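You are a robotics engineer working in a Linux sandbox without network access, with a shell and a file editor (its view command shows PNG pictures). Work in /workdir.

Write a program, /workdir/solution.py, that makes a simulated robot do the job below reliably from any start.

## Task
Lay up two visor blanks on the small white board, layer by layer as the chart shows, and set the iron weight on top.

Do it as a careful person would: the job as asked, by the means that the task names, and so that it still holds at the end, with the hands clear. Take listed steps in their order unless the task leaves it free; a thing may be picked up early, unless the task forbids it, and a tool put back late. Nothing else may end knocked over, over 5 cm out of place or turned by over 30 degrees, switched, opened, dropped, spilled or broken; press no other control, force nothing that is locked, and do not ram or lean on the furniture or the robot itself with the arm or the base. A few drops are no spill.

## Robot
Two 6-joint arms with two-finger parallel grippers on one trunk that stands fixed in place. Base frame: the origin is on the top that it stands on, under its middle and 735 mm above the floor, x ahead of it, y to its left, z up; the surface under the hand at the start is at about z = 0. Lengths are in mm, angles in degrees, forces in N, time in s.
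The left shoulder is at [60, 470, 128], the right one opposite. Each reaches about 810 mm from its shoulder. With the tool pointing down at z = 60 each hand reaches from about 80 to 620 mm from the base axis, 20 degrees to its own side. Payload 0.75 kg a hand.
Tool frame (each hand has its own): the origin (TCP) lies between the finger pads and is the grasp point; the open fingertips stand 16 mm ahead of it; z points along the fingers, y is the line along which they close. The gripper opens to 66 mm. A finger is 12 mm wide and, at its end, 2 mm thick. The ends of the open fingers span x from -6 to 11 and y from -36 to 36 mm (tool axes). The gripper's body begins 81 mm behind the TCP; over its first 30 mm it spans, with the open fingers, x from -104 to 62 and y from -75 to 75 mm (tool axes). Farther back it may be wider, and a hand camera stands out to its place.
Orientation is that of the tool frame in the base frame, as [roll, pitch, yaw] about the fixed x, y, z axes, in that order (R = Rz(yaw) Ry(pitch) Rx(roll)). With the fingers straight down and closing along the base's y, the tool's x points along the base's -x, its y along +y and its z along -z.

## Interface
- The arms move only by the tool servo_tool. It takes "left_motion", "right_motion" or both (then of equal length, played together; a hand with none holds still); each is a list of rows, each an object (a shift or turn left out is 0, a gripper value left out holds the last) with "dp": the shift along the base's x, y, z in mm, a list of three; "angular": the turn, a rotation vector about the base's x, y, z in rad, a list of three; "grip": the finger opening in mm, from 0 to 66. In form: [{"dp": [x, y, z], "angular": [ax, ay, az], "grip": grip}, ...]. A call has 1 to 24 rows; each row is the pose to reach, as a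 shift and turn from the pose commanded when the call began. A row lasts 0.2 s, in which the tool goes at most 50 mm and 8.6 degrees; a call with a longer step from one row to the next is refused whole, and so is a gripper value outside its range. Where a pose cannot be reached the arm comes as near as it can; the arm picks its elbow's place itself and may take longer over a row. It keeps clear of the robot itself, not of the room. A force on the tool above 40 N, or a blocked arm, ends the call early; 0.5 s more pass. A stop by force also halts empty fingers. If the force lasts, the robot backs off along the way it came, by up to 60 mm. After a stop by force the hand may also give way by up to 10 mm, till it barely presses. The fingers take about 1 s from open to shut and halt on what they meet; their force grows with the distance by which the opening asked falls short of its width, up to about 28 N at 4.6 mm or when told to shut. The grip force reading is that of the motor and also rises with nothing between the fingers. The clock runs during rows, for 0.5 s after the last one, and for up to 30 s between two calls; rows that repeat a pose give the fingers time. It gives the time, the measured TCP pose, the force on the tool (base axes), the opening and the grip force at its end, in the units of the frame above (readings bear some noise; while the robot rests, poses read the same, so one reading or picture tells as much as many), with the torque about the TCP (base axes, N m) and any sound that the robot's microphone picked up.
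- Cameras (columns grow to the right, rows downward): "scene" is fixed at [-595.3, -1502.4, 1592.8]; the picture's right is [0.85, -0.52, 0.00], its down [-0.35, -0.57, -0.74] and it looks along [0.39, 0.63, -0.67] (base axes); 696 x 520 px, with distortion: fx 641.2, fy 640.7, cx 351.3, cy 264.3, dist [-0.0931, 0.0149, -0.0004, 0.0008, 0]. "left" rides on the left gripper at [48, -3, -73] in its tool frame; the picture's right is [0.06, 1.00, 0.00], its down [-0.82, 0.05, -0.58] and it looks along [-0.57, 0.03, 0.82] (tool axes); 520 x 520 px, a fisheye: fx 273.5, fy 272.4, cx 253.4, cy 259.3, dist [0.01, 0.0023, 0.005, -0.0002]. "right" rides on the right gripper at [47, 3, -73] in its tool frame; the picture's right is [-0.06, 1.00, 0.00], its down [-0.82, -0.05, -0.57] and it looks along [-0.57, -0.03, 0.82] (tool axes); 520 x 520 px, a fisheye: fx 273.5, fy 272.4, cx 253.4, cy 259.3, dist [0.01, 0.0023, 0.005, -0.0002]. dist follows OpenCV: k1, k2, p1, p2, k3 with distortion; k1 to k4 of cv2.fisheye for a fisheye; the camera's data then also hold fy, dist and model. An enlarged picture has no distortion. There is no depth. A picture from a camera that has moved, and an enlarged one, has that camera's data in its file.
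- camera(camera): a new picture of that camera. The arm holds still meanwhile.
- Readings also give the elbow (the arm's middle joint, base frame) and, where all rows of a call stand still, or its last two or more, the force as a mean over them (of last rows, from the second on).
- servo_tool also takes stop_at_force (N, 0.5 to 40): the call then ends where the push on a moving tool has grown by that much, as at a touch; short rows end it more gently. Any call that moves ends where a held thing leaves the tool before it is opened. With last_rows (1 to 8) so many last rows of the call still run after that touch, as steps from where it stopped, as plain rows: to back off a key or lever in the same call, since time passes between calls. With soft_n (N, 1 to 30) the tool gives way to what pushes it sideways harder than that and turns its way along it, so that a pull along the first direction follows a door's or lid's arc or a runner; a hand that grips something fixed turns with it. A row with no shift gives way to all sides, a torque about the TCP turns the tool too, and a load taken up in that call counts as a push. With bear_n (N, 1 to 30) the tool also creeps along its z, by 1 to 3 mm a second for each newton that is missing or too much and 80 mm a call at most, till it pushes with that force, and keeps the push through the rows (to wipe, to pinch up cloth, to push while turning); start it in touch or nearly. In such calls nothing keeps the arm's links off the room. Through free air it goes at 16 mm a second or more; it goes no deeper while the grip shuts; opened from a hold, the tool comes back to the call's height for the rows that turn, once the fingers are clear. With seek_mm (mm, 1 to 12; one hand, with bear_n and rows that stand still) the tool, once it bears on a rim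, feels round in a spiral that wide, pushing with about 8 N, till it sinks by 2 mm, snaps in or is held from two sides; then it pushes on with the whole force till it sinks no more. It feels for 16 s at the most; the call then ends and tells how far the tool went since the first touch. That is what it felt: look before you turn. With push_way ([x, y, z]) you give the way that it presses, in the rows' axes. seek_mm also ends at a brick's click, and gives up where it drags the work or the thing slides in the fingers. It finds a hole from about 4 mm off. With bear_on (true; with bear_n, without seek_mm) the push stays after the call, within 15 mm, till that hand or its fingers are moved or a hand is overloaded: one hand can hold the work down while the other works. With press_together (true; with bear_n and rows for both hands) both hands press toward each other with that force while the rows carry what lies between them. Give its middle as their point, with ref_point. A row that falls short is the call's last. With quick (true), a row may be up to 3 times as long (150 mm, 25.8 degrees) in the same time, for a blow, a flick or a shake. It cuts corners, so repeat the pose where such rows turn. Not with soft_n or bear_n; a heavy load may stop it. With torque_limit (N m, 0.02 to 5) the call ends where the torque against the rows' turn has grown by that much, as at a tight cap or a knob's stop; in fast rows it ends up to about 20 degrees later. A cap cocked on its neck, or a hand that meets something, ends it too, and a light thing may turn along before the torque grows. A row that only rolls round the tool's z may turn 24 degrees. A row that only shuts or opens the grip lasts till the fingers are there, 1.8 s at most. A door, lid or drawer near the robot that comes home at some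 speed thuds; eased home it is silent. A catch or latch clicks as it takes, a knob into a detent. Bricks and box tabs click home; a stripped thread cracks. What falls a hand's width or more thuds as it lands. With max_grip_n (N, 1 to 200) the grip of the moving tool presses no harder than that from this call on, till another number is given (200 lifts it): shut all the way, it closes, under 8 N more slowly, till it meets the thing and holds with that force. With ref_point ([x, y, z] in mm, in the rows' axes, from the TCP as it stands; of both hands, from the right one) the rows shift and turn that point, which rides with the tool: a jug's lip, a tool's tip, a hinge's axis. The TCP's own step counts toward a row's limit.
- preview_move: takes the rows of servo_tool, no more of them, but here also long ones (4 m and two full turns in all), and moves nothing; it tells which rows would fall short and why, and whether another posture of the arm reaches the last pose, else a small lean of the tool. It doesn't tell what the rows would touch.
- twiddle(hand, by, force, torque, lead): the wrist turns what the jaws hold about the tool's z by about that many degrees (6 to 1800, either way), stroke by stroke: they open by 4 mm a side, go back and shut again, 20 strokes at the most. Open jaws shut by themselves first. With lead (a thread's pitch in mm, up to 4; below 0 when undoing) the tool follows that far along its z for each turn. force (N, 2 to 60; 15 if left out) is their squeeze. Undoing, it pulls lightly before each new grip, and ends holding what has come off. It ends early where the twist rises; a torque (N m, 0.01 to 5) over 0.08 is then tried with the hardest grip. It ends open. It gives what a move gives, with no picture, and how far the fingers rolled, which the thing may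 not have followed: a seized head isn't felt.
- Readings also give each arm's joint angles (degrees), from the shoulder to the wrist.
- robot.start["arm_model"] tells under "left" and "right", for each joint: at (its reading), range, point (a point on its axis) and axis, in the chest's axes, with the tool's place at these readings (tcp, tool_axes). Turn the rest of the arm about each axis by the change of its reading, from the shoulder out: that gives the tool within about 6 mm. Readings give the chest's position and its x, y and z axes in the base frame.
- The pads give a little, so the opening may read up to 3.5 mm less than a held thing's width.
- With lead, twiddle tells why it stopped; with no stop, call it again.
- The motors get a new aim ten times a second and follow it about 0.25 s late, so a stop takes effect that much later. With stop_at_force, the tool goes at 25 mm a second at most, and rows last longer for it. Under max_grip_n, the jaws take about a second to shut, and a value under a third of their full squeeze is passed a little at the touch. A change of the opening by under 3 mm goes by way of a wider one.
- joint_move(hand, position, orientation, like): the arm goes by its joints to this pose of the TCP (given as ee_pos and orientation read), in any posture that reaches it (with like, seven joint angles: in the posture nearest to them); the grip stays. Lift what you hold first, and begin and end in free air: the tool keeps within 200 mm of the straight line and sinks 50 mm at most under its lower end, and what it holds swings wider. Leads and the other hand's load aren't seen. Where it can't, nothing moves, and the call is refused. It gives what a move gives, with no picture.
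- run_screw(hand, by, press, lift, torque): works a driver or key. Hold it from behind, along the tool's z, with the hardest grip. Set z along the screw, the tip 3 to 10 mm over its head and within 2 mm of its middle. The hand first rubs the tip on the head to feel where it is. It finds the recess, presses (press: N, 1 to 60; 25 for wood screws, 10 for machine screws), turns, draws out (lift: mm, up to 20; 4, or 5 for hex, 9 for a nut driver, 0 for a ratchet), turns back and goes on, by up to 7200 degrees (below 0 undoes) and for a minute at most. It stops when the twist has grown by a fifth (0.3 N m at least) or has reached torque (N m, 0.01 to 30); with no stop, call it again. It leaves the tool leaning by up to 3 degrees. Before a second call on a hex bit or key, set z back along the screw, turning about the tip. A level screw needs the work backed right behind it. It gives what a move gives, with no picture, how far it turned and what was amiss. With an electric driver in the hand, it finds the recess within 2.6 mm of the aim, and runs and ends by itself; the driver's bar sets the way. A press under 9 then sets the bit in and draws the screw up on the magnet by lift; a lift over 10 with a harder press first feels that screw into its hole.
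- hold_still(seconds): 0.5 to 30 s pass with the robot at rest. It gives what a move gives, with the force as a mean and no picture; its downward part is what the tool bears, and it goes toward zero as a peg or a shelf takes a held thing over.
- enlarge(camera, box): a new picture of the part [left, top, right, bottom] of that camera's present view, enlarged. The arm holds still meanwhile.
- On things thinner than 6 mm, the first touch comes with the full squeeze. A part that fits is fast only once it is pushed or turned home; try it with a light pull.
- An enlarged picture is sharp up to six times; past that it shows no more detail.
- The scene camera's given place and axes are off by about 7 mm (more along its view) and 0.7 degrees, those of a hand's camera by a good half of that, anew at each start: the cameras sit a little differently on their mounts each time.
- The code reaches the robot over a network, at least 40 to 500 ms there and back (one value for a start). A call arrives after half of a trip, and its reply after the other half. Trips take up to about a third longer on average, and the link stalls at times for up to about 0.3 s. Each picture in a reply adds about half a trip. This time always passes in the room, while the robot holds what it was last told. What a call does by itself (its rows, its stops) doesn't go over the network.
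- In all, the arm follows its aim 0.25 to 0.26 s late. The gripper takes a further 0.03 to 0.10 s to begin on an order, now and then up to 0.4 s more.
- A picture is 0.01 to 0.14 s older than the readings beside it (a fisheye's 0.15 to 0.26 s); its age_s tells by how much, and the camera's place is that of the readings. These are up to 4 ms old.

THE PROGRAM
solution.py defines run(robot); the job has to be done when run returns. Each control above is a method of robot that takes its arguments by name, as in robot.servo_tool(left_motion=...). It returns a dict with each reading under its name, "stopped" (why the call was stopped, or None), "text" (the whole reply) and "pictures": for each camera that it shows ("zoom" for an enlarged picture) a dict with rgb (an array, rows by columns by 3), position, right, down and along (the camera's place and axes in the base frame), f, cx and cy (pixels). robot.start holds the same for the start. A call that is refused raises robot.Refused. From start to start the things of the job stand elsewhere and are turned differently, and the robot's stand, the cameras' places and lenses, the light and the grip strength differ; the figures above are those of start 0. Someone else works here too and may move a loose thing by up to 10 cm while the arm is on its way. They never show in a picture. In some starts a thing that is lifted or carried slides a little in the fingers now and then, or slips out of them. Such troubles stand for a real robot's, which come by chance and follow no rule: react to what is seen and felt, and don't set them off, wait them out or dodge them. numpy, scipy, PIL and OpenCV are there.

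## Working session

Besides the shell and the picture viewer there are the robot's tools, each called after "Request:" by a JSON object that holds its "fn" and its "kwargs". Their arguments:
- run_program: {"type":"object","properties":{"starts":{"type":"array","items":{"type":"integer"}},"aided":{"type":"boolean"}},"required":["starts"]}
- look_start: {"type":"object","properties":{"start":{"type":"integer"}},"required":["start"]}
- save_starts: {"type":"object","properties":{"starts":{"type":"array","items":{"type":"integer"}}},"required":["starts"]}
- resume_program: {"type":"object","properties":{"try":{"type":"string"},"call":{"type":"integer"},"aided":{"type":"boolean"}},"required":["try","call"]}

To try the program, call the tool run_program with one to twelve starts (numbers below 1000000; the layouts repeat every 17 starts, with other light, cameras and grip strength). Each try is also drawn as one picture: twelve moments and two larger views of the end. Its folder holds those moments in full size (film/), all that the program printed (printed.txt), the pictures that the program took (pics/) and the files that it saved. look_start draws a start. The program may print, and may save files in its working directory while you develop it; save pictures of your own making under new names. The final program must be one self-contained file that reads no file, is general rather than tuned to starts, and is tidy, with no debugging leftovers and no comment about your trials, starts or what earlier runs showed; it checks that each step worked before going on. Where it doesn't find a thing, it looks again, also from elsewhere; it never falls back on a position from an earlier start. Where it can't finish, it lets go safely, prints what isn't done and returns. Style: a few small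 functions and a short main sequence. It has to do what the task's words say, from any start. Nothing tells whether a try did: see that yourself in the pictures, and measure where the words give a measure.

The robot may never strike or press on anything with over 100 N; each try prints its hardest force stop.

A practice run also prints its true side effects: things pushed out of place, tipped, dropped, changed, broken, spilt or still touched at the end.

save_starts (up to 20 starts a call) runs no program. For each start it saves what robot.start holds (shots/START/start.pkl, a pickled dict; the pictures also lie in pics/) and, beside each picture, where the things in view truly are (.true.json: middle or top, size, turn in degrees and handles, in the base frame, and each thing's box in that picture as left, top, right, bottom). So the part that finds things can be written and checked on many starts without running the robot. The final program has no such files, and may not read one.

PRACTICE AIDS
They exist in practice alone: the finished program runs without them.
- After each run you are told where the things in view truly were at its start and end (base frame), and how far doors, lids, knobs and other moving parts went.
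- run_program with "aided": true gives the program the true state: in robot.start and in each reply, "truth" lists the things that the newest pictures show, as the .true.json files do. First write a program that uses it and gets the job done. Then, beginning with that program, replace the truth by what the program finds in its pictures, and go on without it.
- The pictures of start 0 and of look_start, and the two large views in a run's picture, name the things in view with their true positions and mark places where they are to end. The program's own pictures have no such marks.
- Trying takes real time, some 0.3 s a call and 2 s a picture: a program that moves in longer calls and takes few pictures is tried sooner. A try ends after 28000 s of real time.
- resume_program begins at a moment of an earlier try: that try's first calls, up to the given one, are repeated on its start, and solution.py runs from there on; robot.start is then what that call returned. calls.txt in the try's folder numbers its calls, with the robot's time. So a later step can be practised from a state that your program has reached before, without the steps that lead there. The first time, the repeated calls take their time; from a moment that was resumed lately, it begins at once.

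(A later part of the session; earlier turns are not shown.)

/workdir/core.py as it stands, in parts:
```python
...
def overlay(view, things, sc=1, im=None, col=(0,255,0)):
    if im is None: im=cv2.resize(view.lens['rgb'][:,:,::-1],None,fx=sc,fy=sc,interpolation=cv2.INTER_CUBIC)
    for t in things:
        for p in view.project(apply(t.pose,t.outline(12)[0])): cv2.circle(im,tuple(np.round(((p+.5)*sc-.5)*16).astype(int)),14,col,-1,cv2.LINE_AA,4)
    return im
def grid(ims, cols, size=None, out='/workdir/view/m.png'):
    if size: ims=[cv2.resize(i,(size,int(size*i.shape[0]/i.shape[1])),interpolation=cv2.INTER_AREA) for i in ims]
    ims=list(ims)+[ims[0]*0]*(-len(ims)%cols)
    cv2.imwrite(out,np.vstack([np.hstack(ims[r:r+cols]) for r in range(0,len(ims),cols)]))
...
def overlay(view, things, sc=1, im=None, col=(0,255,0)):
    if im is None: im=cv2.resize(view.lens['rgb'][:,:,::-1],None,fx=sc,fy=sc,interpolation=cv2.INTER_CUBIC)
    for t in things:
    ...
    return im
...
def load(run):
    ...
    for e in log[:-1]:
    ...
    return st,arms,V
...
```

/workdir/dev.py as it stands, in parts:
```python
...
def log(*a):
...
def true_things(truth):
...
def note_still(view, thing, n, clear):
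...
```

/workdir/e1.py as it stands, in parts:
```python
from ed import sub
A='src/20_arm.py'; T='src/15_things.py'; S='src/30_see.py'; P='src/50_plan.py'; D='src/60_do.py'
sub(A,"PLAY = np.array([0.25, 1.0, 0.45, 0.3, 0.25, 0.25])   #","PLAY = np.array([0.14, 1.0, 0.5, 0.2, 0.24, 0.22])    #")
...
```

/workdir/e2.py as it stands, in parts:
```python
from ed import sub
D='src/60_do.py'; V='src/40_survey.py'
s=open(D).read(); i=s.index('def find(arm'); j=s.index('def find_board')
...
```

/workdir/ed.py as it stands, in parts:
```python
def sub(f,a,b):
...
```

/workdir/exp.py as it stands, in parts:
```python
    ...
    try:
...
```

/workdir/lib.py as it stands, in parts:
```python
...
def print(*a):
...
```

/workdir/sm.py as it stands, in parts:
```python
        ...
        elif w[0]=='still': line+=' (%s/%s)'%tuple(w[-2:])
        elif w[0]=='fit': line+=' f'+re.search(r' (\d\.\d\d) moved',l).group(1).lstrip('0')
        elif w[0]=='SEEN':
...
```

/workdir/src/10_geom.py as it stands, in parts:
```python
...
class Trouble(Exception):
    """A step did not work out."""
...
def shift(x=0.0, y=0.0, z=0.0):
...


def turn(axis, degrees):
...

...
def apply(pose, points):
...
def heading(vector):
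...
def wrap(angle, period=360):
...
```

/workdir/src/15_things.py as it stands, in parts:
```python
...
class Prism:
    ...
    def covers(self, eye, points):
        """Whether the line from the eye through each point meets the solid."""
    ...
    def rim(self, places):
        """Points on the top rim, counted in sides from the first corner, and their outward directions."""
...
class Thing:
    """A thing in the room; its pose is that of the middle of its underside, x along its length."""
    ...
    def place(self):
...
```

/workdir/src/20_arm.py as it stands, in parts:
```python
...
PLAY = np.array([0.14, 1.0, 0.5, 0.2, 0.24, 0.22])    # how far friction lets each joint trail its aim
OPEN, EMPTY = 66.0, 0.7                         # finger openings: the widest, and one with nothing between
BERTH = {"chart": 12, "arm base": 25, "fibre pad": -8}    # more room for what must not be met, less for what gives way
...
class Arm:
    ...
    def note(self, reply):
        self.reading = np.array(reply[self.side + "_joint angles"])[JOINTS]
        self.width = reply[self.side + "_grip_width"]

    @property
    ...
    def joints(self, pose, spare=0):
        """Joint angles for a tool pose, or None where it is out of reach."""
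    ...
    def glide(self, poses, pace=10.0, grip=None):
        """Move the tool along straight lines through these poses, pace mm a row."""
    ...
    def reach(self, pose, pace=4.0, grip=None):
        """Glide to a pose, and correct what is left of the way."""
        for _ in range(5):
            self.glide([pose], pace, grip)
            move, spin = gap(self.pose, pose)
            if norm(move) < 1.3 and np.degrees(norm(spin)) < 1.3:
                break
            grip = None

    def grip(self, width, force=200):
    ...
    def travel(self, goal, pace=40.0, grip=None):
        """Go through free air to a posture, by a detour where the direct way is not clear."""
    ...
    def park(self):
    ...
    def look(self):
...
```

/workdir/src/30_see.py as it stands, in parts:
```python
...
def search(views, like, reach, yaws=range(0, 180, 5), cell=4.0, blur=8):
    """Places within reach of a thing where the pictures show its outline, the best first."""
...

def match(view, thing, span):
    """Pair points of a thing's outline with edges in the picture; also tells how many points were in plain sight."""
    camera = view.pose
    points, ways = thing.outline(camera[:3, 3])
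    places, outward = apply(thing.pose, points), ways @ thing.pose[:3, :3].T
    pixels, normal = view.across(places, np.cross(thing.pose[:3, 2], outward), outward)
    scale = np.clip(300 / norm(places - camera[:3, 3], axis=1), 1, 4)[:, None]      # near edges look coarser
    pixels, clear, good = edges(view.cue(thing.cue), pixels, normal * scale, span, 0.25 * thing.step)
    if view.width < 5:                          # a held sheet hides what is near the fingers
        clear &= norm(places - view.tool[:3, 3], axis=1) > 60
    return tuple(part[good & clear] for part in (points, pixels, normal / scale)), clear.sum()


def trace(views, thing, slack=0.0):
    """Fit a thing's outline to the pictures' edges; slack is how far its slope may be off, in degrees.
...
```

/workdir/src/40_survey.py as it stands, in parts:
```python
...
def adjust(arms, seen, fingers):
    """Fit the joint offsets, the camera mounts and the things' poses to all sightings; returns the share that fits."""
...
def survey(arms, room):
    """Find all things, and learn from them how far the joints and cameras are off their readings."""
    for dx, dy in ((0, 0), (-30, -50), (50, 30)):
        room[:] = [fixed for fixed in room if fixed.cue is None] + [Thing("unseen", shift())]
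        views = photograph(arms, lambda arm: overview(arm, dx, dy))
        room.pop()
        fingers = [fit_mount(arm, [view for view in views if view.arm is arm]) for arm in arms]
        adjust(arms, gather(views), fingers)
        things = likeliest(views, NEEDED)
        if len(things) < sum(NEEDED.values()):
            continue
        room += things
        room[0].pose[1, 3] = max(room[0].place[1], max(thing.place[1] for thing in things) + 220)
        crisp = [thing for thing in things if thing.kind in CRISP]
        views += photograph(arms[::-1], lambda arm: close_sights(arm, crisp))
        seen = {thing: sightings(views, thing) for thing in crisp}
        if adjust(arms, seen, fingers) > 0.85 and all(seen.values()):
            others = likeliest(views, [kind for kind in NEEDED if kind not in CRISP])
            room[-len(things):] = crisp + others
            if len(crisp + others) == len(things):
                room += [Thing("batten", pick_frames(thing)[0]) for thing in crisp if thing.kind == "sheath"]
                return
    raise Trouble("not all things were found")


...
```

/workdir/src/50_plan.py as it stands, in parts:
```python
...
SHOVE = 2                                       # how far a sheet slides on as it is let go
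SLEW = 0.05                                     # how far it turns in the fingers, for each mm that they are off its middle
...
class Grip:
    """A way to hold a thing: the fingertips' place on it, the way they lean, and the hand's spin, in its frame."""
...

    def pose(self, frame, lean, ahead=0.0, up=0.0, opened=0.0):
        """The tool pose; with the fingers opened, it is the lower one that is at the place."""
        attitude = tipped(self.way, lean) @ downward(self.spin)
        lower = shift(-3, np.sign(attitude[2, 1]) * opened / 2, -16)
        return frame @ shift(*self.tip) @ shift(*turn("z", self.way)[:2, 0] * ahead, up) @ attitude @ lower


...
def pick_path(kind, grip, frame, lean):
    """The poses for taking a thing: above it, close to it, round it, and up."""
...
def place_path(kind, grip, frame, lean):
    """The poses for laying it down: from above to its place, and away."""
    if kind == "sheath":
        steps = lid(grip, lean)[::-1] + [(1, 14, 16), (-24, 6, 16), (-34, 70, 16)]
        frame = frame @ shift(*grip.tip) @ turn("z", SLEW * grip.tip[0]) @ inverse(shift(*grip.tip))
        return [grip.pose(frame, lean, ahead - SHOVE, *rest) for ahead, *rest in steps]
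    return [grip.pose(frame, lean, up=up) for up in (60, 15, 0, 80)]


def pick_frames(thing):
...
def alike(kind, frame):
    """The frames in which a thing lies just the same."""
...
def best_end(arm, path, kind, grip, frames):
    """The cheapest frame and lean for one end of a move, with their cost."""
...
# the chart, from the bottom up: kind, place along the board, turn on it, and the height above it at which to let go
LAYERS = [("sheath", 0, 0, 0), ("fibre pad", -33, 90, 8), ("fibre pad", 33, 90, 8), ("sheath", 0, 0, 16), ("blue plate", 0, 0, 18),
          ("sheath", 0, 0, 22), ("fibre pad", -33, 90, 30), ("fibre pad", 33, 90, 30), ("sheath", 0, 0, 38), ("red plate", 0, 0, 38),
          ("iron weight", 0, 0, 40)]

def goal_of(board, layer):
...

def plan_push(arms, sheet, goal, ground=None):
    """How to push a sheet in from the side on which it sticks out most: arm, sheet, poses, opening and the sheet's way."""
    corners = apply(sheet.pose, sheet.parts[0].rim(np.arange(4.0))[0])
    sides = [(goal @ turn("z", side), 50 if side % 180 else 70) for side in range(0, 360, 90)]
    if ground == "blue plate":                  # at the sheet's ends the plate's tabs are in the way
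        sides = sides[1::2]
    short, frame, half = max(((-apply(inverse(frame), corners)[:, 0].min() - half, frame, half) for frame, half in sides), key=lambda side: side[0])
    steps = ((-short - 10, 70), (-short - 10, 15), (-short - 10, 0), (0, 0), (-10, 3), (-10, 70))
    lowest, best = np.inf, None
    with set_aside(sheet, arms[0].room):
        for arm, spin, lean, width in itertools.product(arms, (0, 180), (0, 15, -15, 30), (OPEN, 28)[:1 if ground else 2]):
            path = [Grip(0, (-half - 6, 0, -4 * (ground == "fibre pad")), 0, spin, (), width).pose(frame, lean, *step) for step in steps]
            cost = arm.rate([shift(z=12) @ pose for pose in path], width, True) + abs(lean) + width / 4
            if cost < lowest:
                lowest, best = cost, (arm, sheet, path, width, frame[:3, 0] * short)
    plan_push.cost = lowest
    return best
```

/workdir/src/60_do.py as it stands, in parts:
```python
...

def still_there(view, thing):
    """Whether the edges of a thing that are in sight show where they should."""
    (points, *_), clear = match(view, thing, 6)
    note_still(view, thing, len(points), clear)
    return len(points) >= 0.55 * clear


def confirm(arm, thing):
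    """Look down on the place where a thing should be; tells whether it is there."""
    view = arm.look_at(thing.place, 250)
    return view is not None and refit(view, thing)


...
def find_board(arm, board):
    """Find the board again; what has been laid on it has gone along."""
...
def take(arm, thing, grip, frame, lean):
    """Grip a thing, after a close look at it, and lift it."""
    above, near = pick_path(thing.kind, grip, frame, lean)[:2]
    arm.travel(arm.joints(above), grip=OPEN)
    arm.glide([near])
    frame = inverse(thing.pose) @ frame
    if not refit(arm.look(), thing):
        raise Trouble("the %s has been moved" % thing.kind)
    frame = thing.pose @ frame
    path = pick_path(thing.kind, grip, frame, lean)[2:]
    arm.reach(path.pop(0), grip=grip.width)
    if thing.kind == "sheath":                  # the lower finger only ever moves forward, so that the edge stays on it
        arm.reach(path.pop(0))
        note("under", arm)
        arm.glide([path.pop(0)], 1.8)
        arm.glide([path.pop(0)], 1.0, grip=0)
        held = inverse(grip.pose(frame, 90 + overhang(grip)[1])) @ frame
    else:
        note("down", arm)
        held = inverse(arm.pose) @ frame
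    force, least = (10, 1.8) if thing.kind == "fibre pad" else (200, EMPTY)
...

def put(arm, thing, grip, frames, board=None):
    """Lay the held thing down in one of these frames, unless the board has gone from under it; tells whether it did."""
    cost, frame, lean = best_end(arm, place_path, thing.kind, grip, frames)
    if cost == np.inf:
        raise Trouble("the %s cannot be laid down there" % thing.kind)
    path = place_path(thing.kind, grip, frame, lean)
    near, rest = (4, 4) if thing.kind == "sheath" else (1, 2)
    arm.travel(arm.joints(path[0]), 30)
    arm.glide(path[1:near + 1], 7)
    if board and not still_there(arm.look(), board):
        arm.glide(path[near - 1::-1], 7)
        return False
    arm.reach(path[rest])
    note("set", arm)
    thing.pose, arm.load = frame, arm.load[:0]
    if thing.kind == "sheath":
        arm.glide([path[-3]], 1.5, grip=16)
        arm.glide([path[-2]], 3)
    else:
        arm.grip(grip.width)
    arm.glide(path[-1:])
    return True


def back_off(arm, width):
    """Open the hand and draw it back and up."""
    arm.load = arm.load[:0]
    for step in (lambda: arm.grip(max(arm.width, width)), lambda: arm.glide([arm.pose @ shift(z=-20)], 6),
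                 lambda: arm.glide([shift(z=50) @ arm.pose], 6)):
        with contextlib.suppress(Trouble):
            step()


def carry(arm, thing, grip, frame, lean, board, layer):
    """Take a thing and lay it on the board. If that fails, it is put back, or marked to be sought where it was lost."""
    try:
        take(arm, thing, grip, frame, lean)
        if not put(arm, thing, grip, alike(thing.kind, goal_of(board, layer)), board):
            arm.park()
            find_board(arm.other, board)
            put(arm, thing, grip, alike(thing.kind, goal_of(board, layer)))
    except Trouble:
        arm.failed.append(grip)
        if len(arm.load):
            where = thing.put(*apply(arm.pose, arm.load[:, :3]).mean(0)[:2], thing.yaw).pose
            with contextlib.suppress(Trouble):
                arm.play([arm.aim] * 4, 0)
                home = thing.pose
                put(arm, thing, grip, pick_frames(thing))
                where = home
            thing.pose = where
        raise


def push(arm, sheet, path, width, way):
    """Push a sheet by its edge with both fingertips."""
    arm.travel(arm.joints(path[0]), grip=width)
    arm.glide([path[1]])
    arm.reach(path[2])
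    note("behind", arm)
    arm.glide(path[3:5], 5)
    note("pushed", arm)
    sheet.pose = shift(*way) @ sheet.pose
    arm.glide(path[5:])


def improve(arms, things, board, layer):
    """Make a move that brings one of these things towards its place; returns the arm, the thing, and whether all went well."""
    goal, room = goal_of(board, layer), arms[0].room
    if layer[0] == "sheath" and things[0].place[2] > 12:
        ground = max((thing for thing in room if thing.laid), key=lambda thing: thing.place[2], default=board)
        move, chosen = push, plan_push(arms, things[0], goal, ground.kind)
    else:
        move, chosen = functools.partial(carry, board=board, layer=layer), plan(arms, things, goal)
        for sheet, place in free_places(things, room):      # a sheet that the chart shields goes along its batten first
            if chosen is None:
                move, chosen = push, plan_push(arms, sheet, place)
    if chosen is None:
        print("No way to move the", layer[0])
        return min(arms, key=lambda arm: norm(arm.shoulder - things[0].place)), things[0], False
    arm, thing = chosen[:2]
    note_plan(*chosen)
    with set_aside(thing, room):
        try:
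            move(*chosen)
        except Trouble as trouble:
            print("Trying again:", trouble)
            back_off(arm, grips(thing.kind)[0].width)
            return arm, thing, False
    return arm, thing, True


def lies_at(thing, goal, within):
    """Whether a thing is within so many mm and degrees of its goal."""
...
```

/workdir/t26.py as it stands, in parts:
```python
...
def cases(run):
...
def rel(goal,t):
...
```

```bash
cd /workdir; cat > t36.py <<'EOF'
# in-hand fit of the sheet in the near picture
exec(open('/workdir/t26.py').read().split("if __name__")[0])
import os
if not os.path.exists('near.pkl'):
    N=[]
    for p in sys.argv[1:]:
        for d in sorted(_g.glob(f'/workdir/runs/{p}*')):
          for c in cases(d.split('/')[-1]):
            v=c['near']; v.arm=__import__('copy').copy(v.arm); v.arm.robot=None; v.arm.other=None; c['over'].arm=v.arm; del c['R']; c['over']=c['over'].truth; v.cues={}; N.append(c)
    pickle.dump(N,open('near.pkl','wb'))
N=pickle.load(open('near.pkl','rb')); ims=[]; E=[]
for c in N:
    if LAYERS[c['layer']][0]!='sheath': continue
    v=c['near']; tip=apply(v.tool,[3,0,16]); g=goal_of(c['board'],LAYERS[c['layer']])
    if apply(inverse(g),tip)[1]<0: g=g@turn('z',180)
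    tg=min(alike('sheath',goal_of(c['tb'],LAYERS[c['layer']])),key=lambda p:norm(p[:3,0]-g[:3,0]))
    m=re.search(r'\((.*), (.*), 2\)',c['take']); pin=shift(float(m.group(1)),float(m.group(2)))
    u=min([u for u in true_things(v.truth) if u.kind=='sheath'],key=lambda u:norm((u.place-tg[:3,3]-[0,0,7])*[1,1,6]))
    base=shift(*tip[:2]-apply(g,pin[:3,3])[:2],4)@g
    fits=[trace([v],Thing('sheath',base@pin@turn('z',a)@inverse(pin)),SL) for SL in [1.5] for a in (0,-12,12,-24,24)]
    t,sh,seen=max(fits,key=lambda f:f[1]); e=rel(g,t)-rel(tg,u); E.append(e)
    print(c['run'],c['layer'],m.group(1),'true',rel(tg,u).round(),'err',e.round(),'%.2f'%sh,len(seen[0][1][0]))
    im=overlay(v,[t]); ims.append(im)
print(np.median(E,0),np.percentile(np.abs(E),[50,90],axis=0))
grid(ims[-20:],5,384)
EOF
python3 t36.py 026 028 030
```

```text
026_start13 0 -62 true [-1.  7.  5.] err [ 0.  4. -3.] 1.00 26
026_start13 3 -62 true [-5.  2.  1.] err [ 6.  4. -2.] 0.97 29
026_start13 5 -62 true [2. 6. 5.] err [-0.  7. -4.] 1.00 25
026_start13 8 -62 true [6. 1. 2.] err [ 1.  3. -2.] 1.00 27
026_start4 0 0 true [-5.  5. -5.] err [ -3. -16.  -1.] 0.91 33
026_start4 3 0 true [2. 4. 0.] err [ 3.  1. -1.] 0.89 28
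026_start4 5 0 true [-5.  4. -5.] err [ 0. -8.  0.] 0.97 30
026_start4 8 -62 true [-5.  2.  2.] err [ 2. -1. -1.] 1.00 31
026_start7 0 0 true [ 2.  0. -2.] err [ -2. -20.   1.] 0.94 31
026_start7 3 0 true [ 1.  3. -0.] err [ 0. -9. -1.] 0.90 30
026_start7 5 0 true [-0. -0.  1.] err [ 2. -2.  1.] 0.97 29
026_start7 8 0 true [-1.  3. -1.] err [-0. -6.  0.] 1.00 31
026_start8 0 0 true [0. 2. 1.] err [-2. -8.  5.] 0.83 24
026_start8 3 0 true [-2.  3. -1.] err [-2.  7.  2.] 0.77 21
026_start8 5 0 true [-0.  1.  1.] err [-1. 15. -4.] 0.91 22
026_start8 8 -62 true [1. 2. 2.] err [-1.  4. -2.] 1.00 28
028_start17 0 -62 true [-1.  7.  4.] err [-1.  5. -3.] 1.00 28
028_start17 3 -62 true [-1.  2.  3.] err [-1.  6. -3.] 1.00 28
028_start17 5 -62 true [4. 4. 5.] err [-3.  7. -5.] 1.00 26
028_start17 8 -62 true [2. 1. 2.] err [ 0.  2. -2.] 1.00 27
028_start19 0 -62 true [-2.  7.  3.] err [ 1.  3. -3.] 1.00 25
028_start19 3 -62 true [2. 5. 5.] err [ 1.  0. -3.] 1.00 25
028_start19 5 -62 true [1. 2. 1.] err [ 2. -0. -1.] 1.00 26
028_start19 8 -62 true [-3.  5.  2.] err [ 6.  0. -3.] 0.88 32
028_start21 0 0 true [1. 3. 0.] err [ 2. -6. -1.] 0.97 29
028_start21 3 0 true [-13.   5. -22.] err [-1.  1. -0.] 0.70 20
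028_start21 3 -62 true [0. 9. 6.] err [ 7.  0. -4.] 0.88 33
028_start21 5 0 true [ 1.  1. -1.] err [ 1. -5.  1.] 0.90 30
028_start22 0 62 true [ 3.  3. -6.] err [5. 1. 1.] 1.00 33
028_start9 0 -62 true [9. 8. 6.] err [-2.  3. -2.] 1.00 29
028_start9 3 -62 true [ 1. -2.  1.] err [-1.  5. -3.] 1.00 31
028_start9 5 62 true [-0.  6. -8.] err [ 1. -1.  1.] 1.00 31
028_start9 8 62 true [-0.  3. -6.] err [3. 0. 1.] 0.97 30
030_start1 0 -62 true [-15.   4.  -3.] err [ 4.  2. -2.] 1.00 26
030_start1 3 -62 true [-10.   5.  -2.] err [ 4.  4. -2.] 0.96 26
030_start1 5 -62 true [-6.  3.  0.] err [ 3.  2. -3.] 1.00 26
030_start1 8 0 true [-2.  8.  8.] err [ 6. -8. -3.] 0.81 31
030_start10 0 -62 true [-5. -1. -3.] err [ 2.  2. -1.] 0.92 23
030_start10 3 -62 true [3. 1. 3.] err [-5.  9. -5.] 1.00 24
030_start10 5 -62 true [ 2. -5. -1.] err [-1.  2. -2.] 1.00 27
030_start10 8 -62 true [ 0. -1. -0.] err [-3.  7. -3.] 0.96 24
030_start21 0 0 true [ -8.  10. -11.] err [ 1. -4. -3.] 0.97 30
030_start21 3 0 true [  4. -14.  -1.] err [-2. 13. -0.] 0.97 29
030_start21 5 0 true [  4. -14.   1.] err [-1. 13. -0.] 1.00 29
030_start21 8 -62 true [ -2. -10.   2.] err [-4. 17. -0.] 1.00 32
030_start23 0 0 true [ 0.  4. -0.] err [-2. -4.  1.] 1.00 29
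030_start23 3 0 true [8. 6. 8.] err [-0. -6.  3.] 1.00 30
030_start23 5 -62 true [4. 3. 3.] err [-2.  3. -2.] 1.00 25
030_start23 8 -62 true [-3. -1. -2.] err [-3.  3. -1.] 0.93 25
030_start3 0 62 true [ 4.  4. -3.] err [ 2. -0. -0.] 1.00 29
030_start3 3 62 true [ 1.  8. -6.] err [ 8.  1. -1.] 1.00 30
030_start3 5 0 true [ 3.  6. -2.] err [ 6. -6. -4.] 0.96 24
030_start3 8 62 true [ 1. 10. -5.] err [-1. -1. -0.] 1.00 31
[ 0.21  0.98 -1.46] [[ 1.83  4.25  1.79]
 [ 5.53 12.31  4.04]]
```

View /workdir/view/m.png

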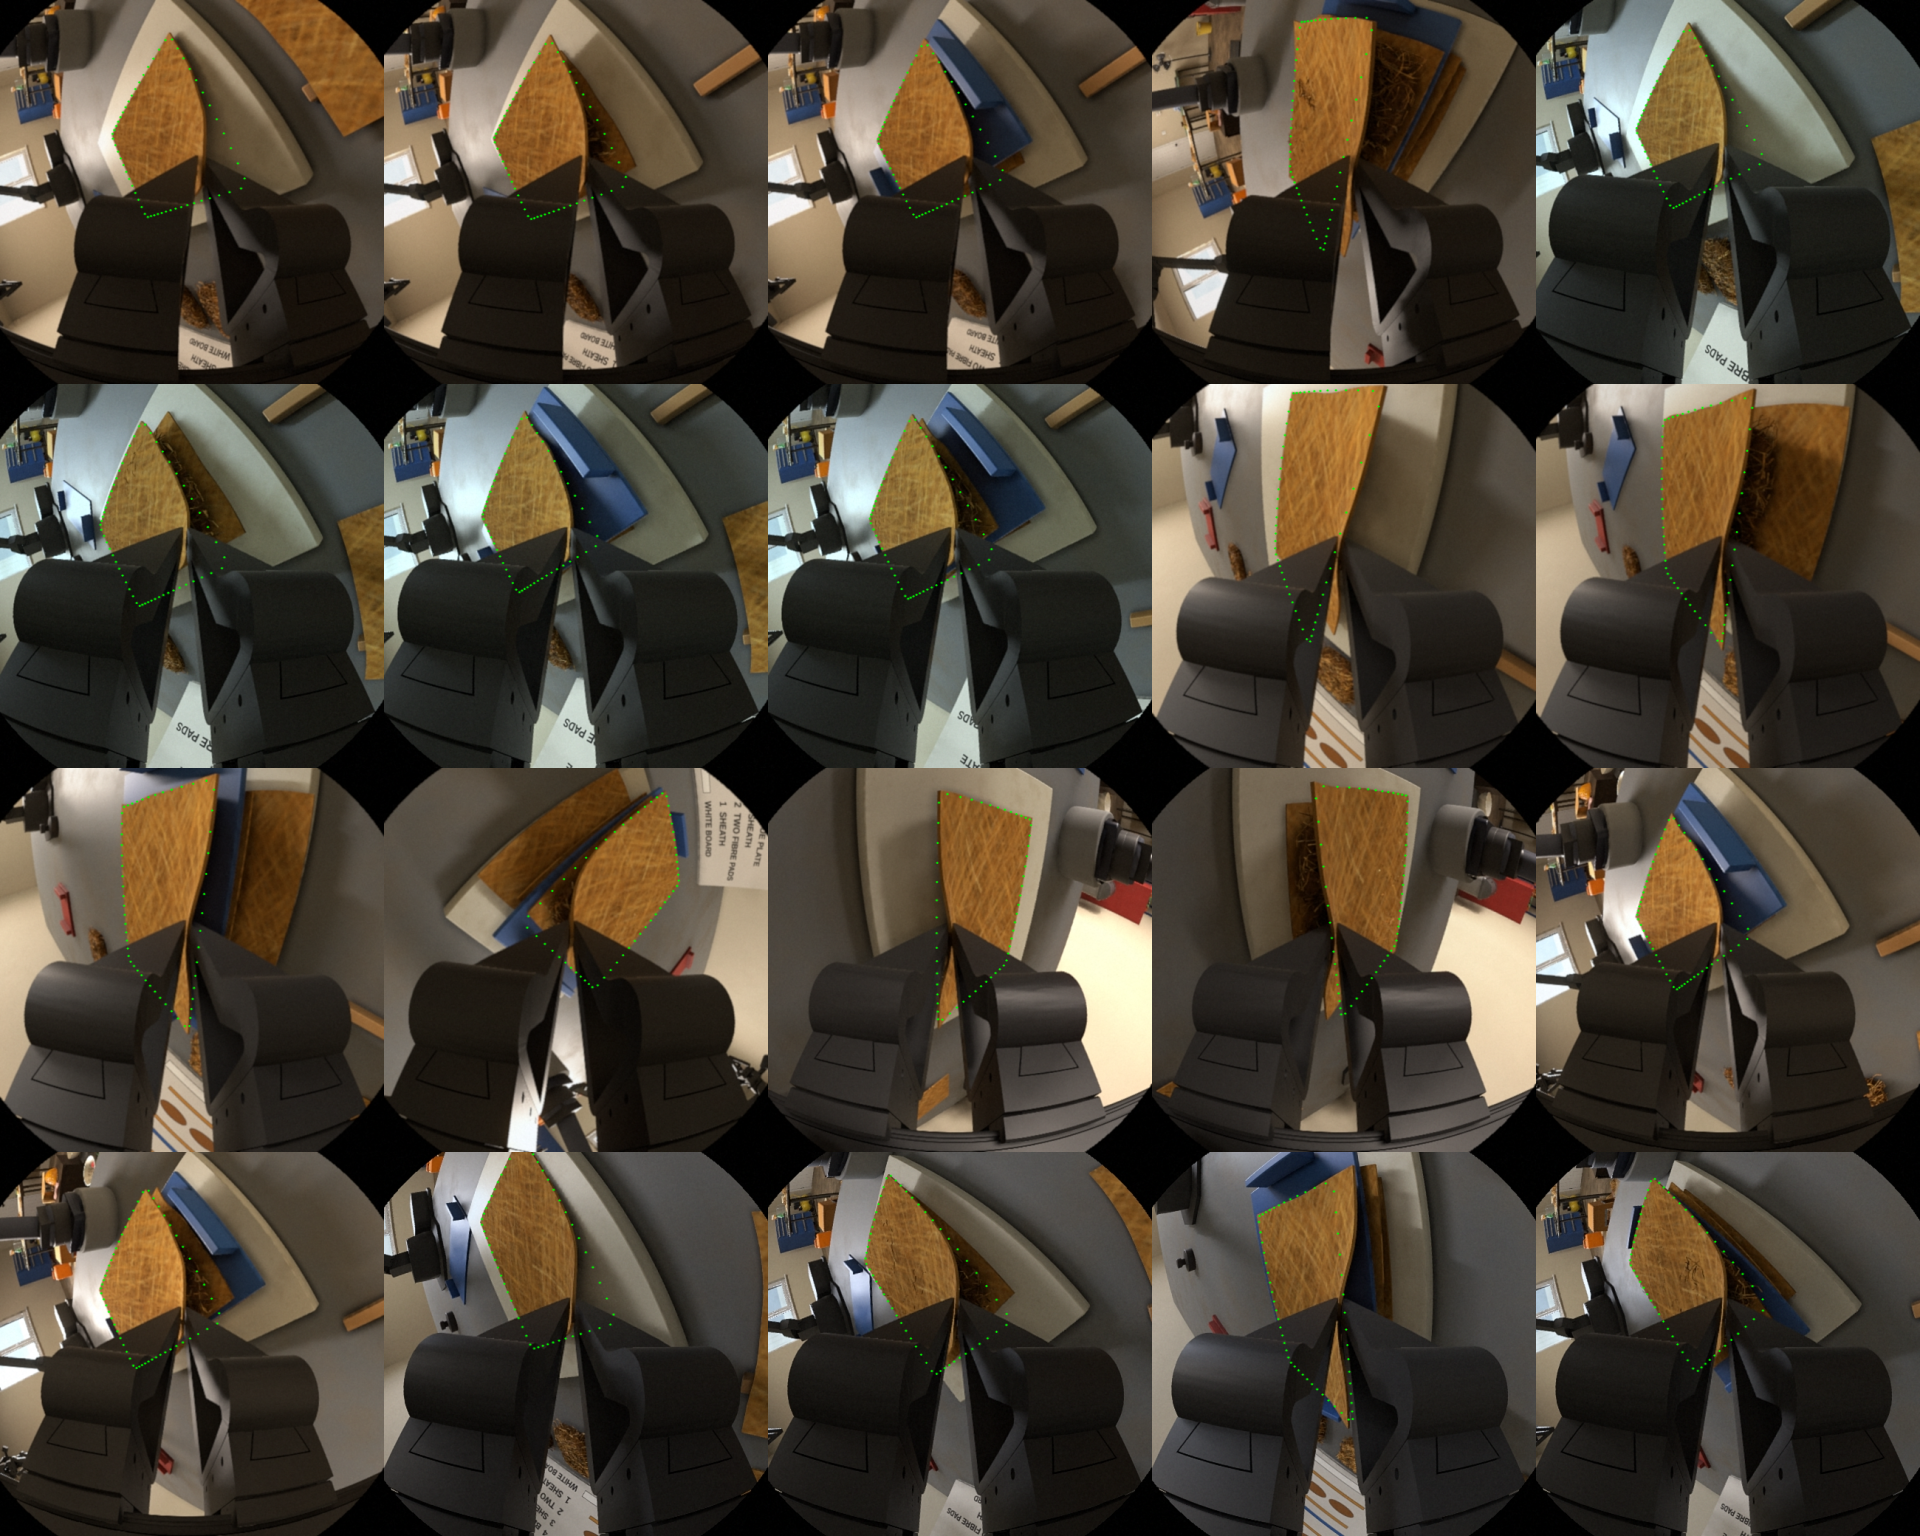

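```bash
cd /workdir; cat > e3.py <<'EOF'
from ed import sub
A='src/20_arm.py'; T='src/15_things.py'; S='src/30_see.py'; P='src/50_plan.py'; D='src/60_do.py'; V='src/40_survey.py'
sub(A,'''        self.width = reply[self.side + "_grip_width"]
''','''        self.width, self.bearing = reply[self.side + "_grip_width"], reply[self.side + "_wrist_force"][2]
''')
sub(A,'''        """Glide to a pose, and correct what is left of the way."""
        for _ in range(5):
            self.glide([pose], pace, grip)
            move, spin = gap(self.pose, pose)
            if norm(move) < 1.3 and np.degrees(norm(spin)) < 1.3:
                break
            grip = None
''','''        """Glide to a pose, and correct what is left of the way; returns the shift by which it had to stay higher."""
        higher = shift()
        for _ in range(5):
            self.glide([higher @ pose], pace, grip)
            move, spin = gap(self.pose, higher @ pose)
            if self.bearing > TOUCH:
                higher[2, 3] += max(1.5 - move[2], 0)
            elif norm(move) < 1.3 and np.degrees(norm(spin)) < 1.3:
                break
            grip = None
        return higher
''')
sub(A,'''OPEN, EMPTY = 66.0''','''TOUCH = 12.0                                    # an upward force that the joints' friction does not explain
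OPEN, EMPTY = 66.0''')
sub(S,'''def match(view, thing, span):
''','''def match(view, thing, span, screens=()):
''')
sub(S,'''    return tuple(part[good & clear]''','''    for screen in screens:
        own = apply(inverse(screen.pose), np.vstack([camera[:3, 3], places]))
        clear &= ~np.any([part.covers(own[0], own[1:]) for part in screen.parts], 0)
    return tuple(part[good & clear]''')
sub(V,"adjust(arms, seen, fingers) > 0.85","adjust(arms, seen, fingers) > 0.7")
sub(P,'''    def pose(self, frame, lean, ahead''','''    def turned(self, angle):
        """The same grip once the thing has turned about the fingertips."""
        return Grip(self.cost, self.tip, self.way - angle, self.spin - angle, self.leans, self.width)

    def pose(self, frame, lean, ahead''')
sub(P,'''        frame = frame @ shift(*grip.tip) @ turn("z", SLEW * grip.tip[0]) @ inverse(shift(*grip.tip))
        return [grip.pose(frame, lean, ahead - SHOVE, *rest) for ahead, *rest in steps]
''','''        return [grip.turned(-SLEW * grip.tip[0]).pose(frame, lean, ahead - SHOVE, *rest) for ahead, *rest in steps]
''')
sub(P,'''("blue plate", 0, 0, 18),''','''("blue plate", 0, 0, 22),''')
sub(P,'''("red plate", 0, 0, 38),
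          ("iron weight", 0, 0, 40)]''','''("red plate", 0, 0, 45),
          ("iron weight", 0, 0, 44)]''')
sub(P,'''def plan_push(arms, sheet, goal, ground=None):''','''def sticks_out(sheet, frame, half):
    """How far a sheet's edge lies behind where it belongs, at the worse of the two open fingertips."""
    own = inverse(frame) @ sheet.pose
    angle = np.radians(wrap(heading(own[:, 0]), 90))
    return half / np.cos(angle) - half - own[0, 3] + max((tip - own[1, 3]) * np.tan(angle) for tip in (-OPEN / 2, OPEN / 2))


def plan_push(arms, sheet, goal, ground=None):''')
sub(P,'''    corners = apply(sheet.pose, sheet.parts[0].rim(np.arange(4.0))[0])
''','')
sub(P,'''    short, frame, half = max(((-apply(inverse(frame), corners)[:, 0].min() - half, frame, half) for frame, half in sides), key=lambda side: side[0])
    steps = ((-short - 10, 70), (-short - 10, 15), (-short - 10, 0), (0, 0), (-10, 3), (-10, 70))
''','''    frame, half = max(sides, key=lambda side: sticks_out(sheet, *side))
    short = sticks_out(sheet, frame, half)
    steps = ((-short - 8, 70), (-short - 8, 15), (-short - 8, 0), (0, 0), (-10, 3), (-10, 70))
''')
s=open(D).read()
i=s.index('def still_there'); j=s.index('def confirm')
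s=s[:i]+'''def still_there(view, board, held):
    """Whether those edges of the board that neither the stack nor the held thing hides show where they should."""
    (points, *_), clear = match(view, board, 6, [held] + [thing for thing in view.arm.room if thing.laid])
    note_still(view, board, len(points), clear)
    return len(points) >= 0.5 * clear


def turn_in_hand(view, grip, frame):
    """By how much a pinched sheet, lowered onto a frame, lies askew."""
    starts = [shift(z=4) @ frame @ shift(*grip.tip) @ turn("z", angle) @ inverse(shift(*grip.tip)) for angle in (0, -12, 12, -24, 24)]
    fitted, share, _ = max((trace([view], Thing("sheath", pose), 1.5) for pose in starts), key=lambda found: found[1])
    note_turn(view, fitted, frame, share)
    return wrap(fitted.yaw - heading(frame[:, 0])) if share > 0.6 else 0


'''+s[j:]
i=s.index('def put(arm'); j=s.index('def back_off')
s=s[:i]+'''def lower(arm, thing, holds, frames):
    """Bring the held thing down close to one of these frames, with the first of these grips that allows it.

    Returns that grip and frame, the way back up, and the way on."""
    for grip in holds:
        cost, frame, lean = best_end(arm, place_path, thing.kind, grip, frames)
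        if cost < np.inf:
            path, near = place_path(thing.kind, grip, frame, lean), 4 if thing.kind == "sheath" else 1
            arm.travel(arm.joints(path[0]), 30)
            arm.glide(path[1:near + 1], 7)
            return grip, frame, path[near - 1::-1], path[max(near, 2):]
    raise Trouble("the %s cannot be laid down there" % thing.kind)


def let_go(arm, thing, grip, frame, path):
    """Set the lowered thing down and take the hand away."""
    arm.reach(path[0])
    note("set", arm)
    thing.pose, arm.load = frame, arm.load[:0]
    if thing.kind == "sheath":
        arm.glide([path[1]], 1.5, grip=16)
        arm.glide([path[2]], 3)
    else:
        arm.grip(grip.width)
    arm.glide(path[-1:])


def put(arm, thing, grip, board, layer):
    """Lay the held thing on the board; if the board has moved, or a sheet has turned in the fingers, aim anew first."""
    holds = [grip]
    for tries_left in (2, 1, 0):
        grip, frame, back, onward = lower(arm, thing, holds, alike(thing.kind, goal_of(board, layer)))
        view = arm.look()
        askew = turn_in_hand(view, grip, frame) if thing.kind == "sheath" else 0
        on_board = still_there(view, board, Thing(thing.kind, shift(z=12) @ frame))
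        if not tries_left or (on_board and abs(askew) < 7):
            return let_go(arm, thing, grip, frame, onward)
        arm.glide(back, 7)
        holds = [grip.turned(share * askew) for share in (1, 0.5, 0)]
        if not on_board:
            arm.park()
            find_board(arm.other, board)


'''+s[j:]
open(D,'w').write(s)
sub(D,'''        if not put(arm, thing, grip, alike(thing.kind, goal_of(board, layer)), board):
            arm.park()
            find_board(arm.other, board)
            put(arm, thing, grip, alike(thing.kind, goal_of(board, layer)))
''','''        put(arm, thing, grip, board, layer)
''')
sub(D,'''                home = thing.pose
                put(arm, thing, grip, pick_frames(thing))
''','''                home = thing.pose
                _, frame, _, onward = lower(arm, thing, [grip], pick_frames(thing))
                let_go(arm, thing, grip, frame, onward)
''')
sub(D,'''    path = pick_path(thing.kind, grip, frame, lean)[2:]
    arm.reach(path.pop(0), grip=grip.width)
''','''    path = pick_path(thing.kind, grip, frame, lean)[2:]
    higher = arm.reach(path.pop(0), grip=grip.width)
    path = [higher @ pose for pose in path]
''')
sub(D,'''    arm.reach(path[2])
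    note("behind", arm)
    arm.glide(path[3:5], 5)
''','''    higher = arm.reach(path[2])
    note("behind", arm)
    arm.glide([higher @ pose for pose in path[3:5]], 5)
''')
sub(D,'''        ground = max((thing for thing in room if thing.laid), key=lambda thing: thing.place[2], default=board)
''','')
sub(D,'''    goal, room = goal_of(board, layer), arms[0].room
''','''    goal, room = goal_of(board, layer), arms[0].room
    ground = max((thing for thing in room if thing.laid), key=lambda thing: thing.place[2], default=board)
''')
sub(D,'''            return arm, thing, False
    return arm, thing, True
''','''            return arm, thing, False
    if move is push and ground is board:        # the board itself may have given way
        find_board(arm, board)
    return arm, thing, True
''')
open('dev.py','a').write('''def note_turn(view, fitted, frame, share):
    log('   turn', len(view.arm.robot.calls), '%.0f' % wrap(fitted.yaw - heading(frame[:, 0])), '%.2f' % share)
''')
sub('sm.py',"        elif w[0]=='fit':","        elif w[0]=='turn': line+=' a'+w[2]\n        elif w[0]=='fit':")
EOF
python3 e3.py; cat > t37.py <<'EOF'
exec(open('/workdir/core.py').read())
N=pickle.load(open('near.pkl','rb')); rng=np.random.default_rng(0); res={}
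for c in N:
    v=c['near']; k=LAYERS[c['layer']][0]; g=goal_of(c['board'],LAYERS[c['layer']])
    scr=[Thing(k,shift(z=12)@g)]+[Thing(l[0],goal_of(c['board'],l)) for l in LAYERS[:c['layer']]]
    def f(d):
        (p,*_),n=match(v,Thing('white board',d@c['board'].pose),6,[Thing(t.kind,d@t.pose) for t in scr]); return len(p)/max(n,1),n
    (p,*_),n=match(v,c['board'],6)
    mv=[f(shift(*(rng.uniform(20,100)*turn('z',rng.uniform(0,360))[:2,0])))[0] for _ in range(10)]
    res.setdefault(k,[]).append((len(p)/n,*f(shift()),np.mean(np.array(mv)<.5),np.mean(np.array(mv)<.4)))
    if f(shift())[0]<.55: print(c['run'],c['layer'],np.round(res[k][-1],2))
for k,r in res.items(): r=np.array(r); print(k,len(r),'old min',np.sort(r[:,0])[:3],'new',np.sort(r[:,1])[:4],'n',np.sort(r[:,2])[:3],'caught',r[:,3:].mean(0))
EOF
python3 t37.py
```

```text
026_start13 6 [0.54 0.44 9.   0.5  0.2 ]
026_start4 5 [0.67 0.   0.   0.5  0.5 ]
026_start7 5 [0.63 0.   0.   0.8  0.7 ]
026_start7 8 [0.86 0.   1.   0.9  0.7 ]
026_start8 5 [0.73 0.   0.   0.9  0.9 ]
028_start21 5 [0.82 0.   0.   0.8  0.6 ]
028_start22 0 [ 0.58  0.44 16.    0.3   0.3 ]
028_start9 5 [0.62 0.33 6.   0.6  0.6 ]
030_start1 8 [0.77 0.   0.   0.6  0.6 ]
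030_start21 1 [ 0.53  0.52 29.    0.8   0.7 ]
030_start21 5 [0.71 0.   0.   0.7  0.7 ]
030_start3 5 [0.85 0.   0.   0.6  0.5 ]
sheath 53 old min [0.24 0.3  0.5 ] new [0. 0. 0. 0.] n [0. 0. 0.] caught [0.57 0.49]
fibre pad 53 old min [0.38 0.5  0.53] new [0.44 0.52 0.57 0.6 ] n [1. 2. 2.] caught [0.44 0.36]
blue plate 13 old min [0.83 0.84 0.87] new [0.96 1.   1.   1.  ] n [22. 22. 23.] caught [0.84 0.83]
red plate 12 old min [0.19 0.23 0.68] new [0.88 0.94 1.   1.  ] n [ 7.  8. 24.] caught [0.7  0.64]
iron weight 11 old min [0.51 0.65 0.66] new [0.95 0.97 1.   1.  ] n [10. 16. 19.] caught [0.79 0.74]
```

```bash
cd /workdir && ls && wc -l src/* && cat build.py
```

```text
a1.py
a2.py
a3.py
a4.py
a5.py
an.py
build.py
cl.py
core.py
dev.py
dev.txt
e1.py
e2.py
e3.py
ed.py
exp.py
exp_full.py
lib.py
mont.py
near.pkl
pics
replay.py
runs
shots
sm.py
solution.py
src
src_bak_029
start0
t1.py
t10.py
t11.py
t12.py
t13.py
t14.py
t15.py
t16.py
t17.py
t18.py
t19.py
t2.py
t20.py
t21.py
t22.py
t23.py
t24.py
t25.py
t26.py
t27.py
t28.py
t29.py
t3.py
t30.py
t31.py
t32.py
t33.py
t34.py
t35.py
t36.py
t37.py
t4.py
t5.py
t6.py
t7.py
t8.py
t9.py
tl.py
truecal.pkl
view
   67 src/10_geom.py
  105 src/15_things.py
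  208 src/20_arm.py
  181 src/30_see.py
  135 src/40_survey.py
  161 src/50_plan.py
  246 src/60_do.py
   21 src/70_main.py
 1124 total
import sys, glob, pickle, base64
src=''.join(open(f).read() for f in sorted(glob.glob('/workdir/src/*.py')))
if len(sys.argv)>1 and sys.argv[1]=='final':
    open('/workdir/solution.py','w').write(src); sys.exit()
src+=open('/workdir/dev.py').read()
if len(sys.argv)>1:
    R=pickle.load(open(f'/workdir/runs/{sys.argv[1]}/rec.pkl','rb'))
    st=R['states'][int(sys.argv[2])] if len(sys.argv)>2 else R['state']; print('resume at call',st['call'])
    src+='import base64\nSTATE = pickle.loads(base64.b64decode(%r))\n'%base64.b64encode(pickle.dumps(st))
else: src+='STATE = None\n'
open('/workdir/solution.py','w').write(src+open('/workdir/exp.py').read())
compile(open('/workdir/solution.py').read(),'s','exec')
```

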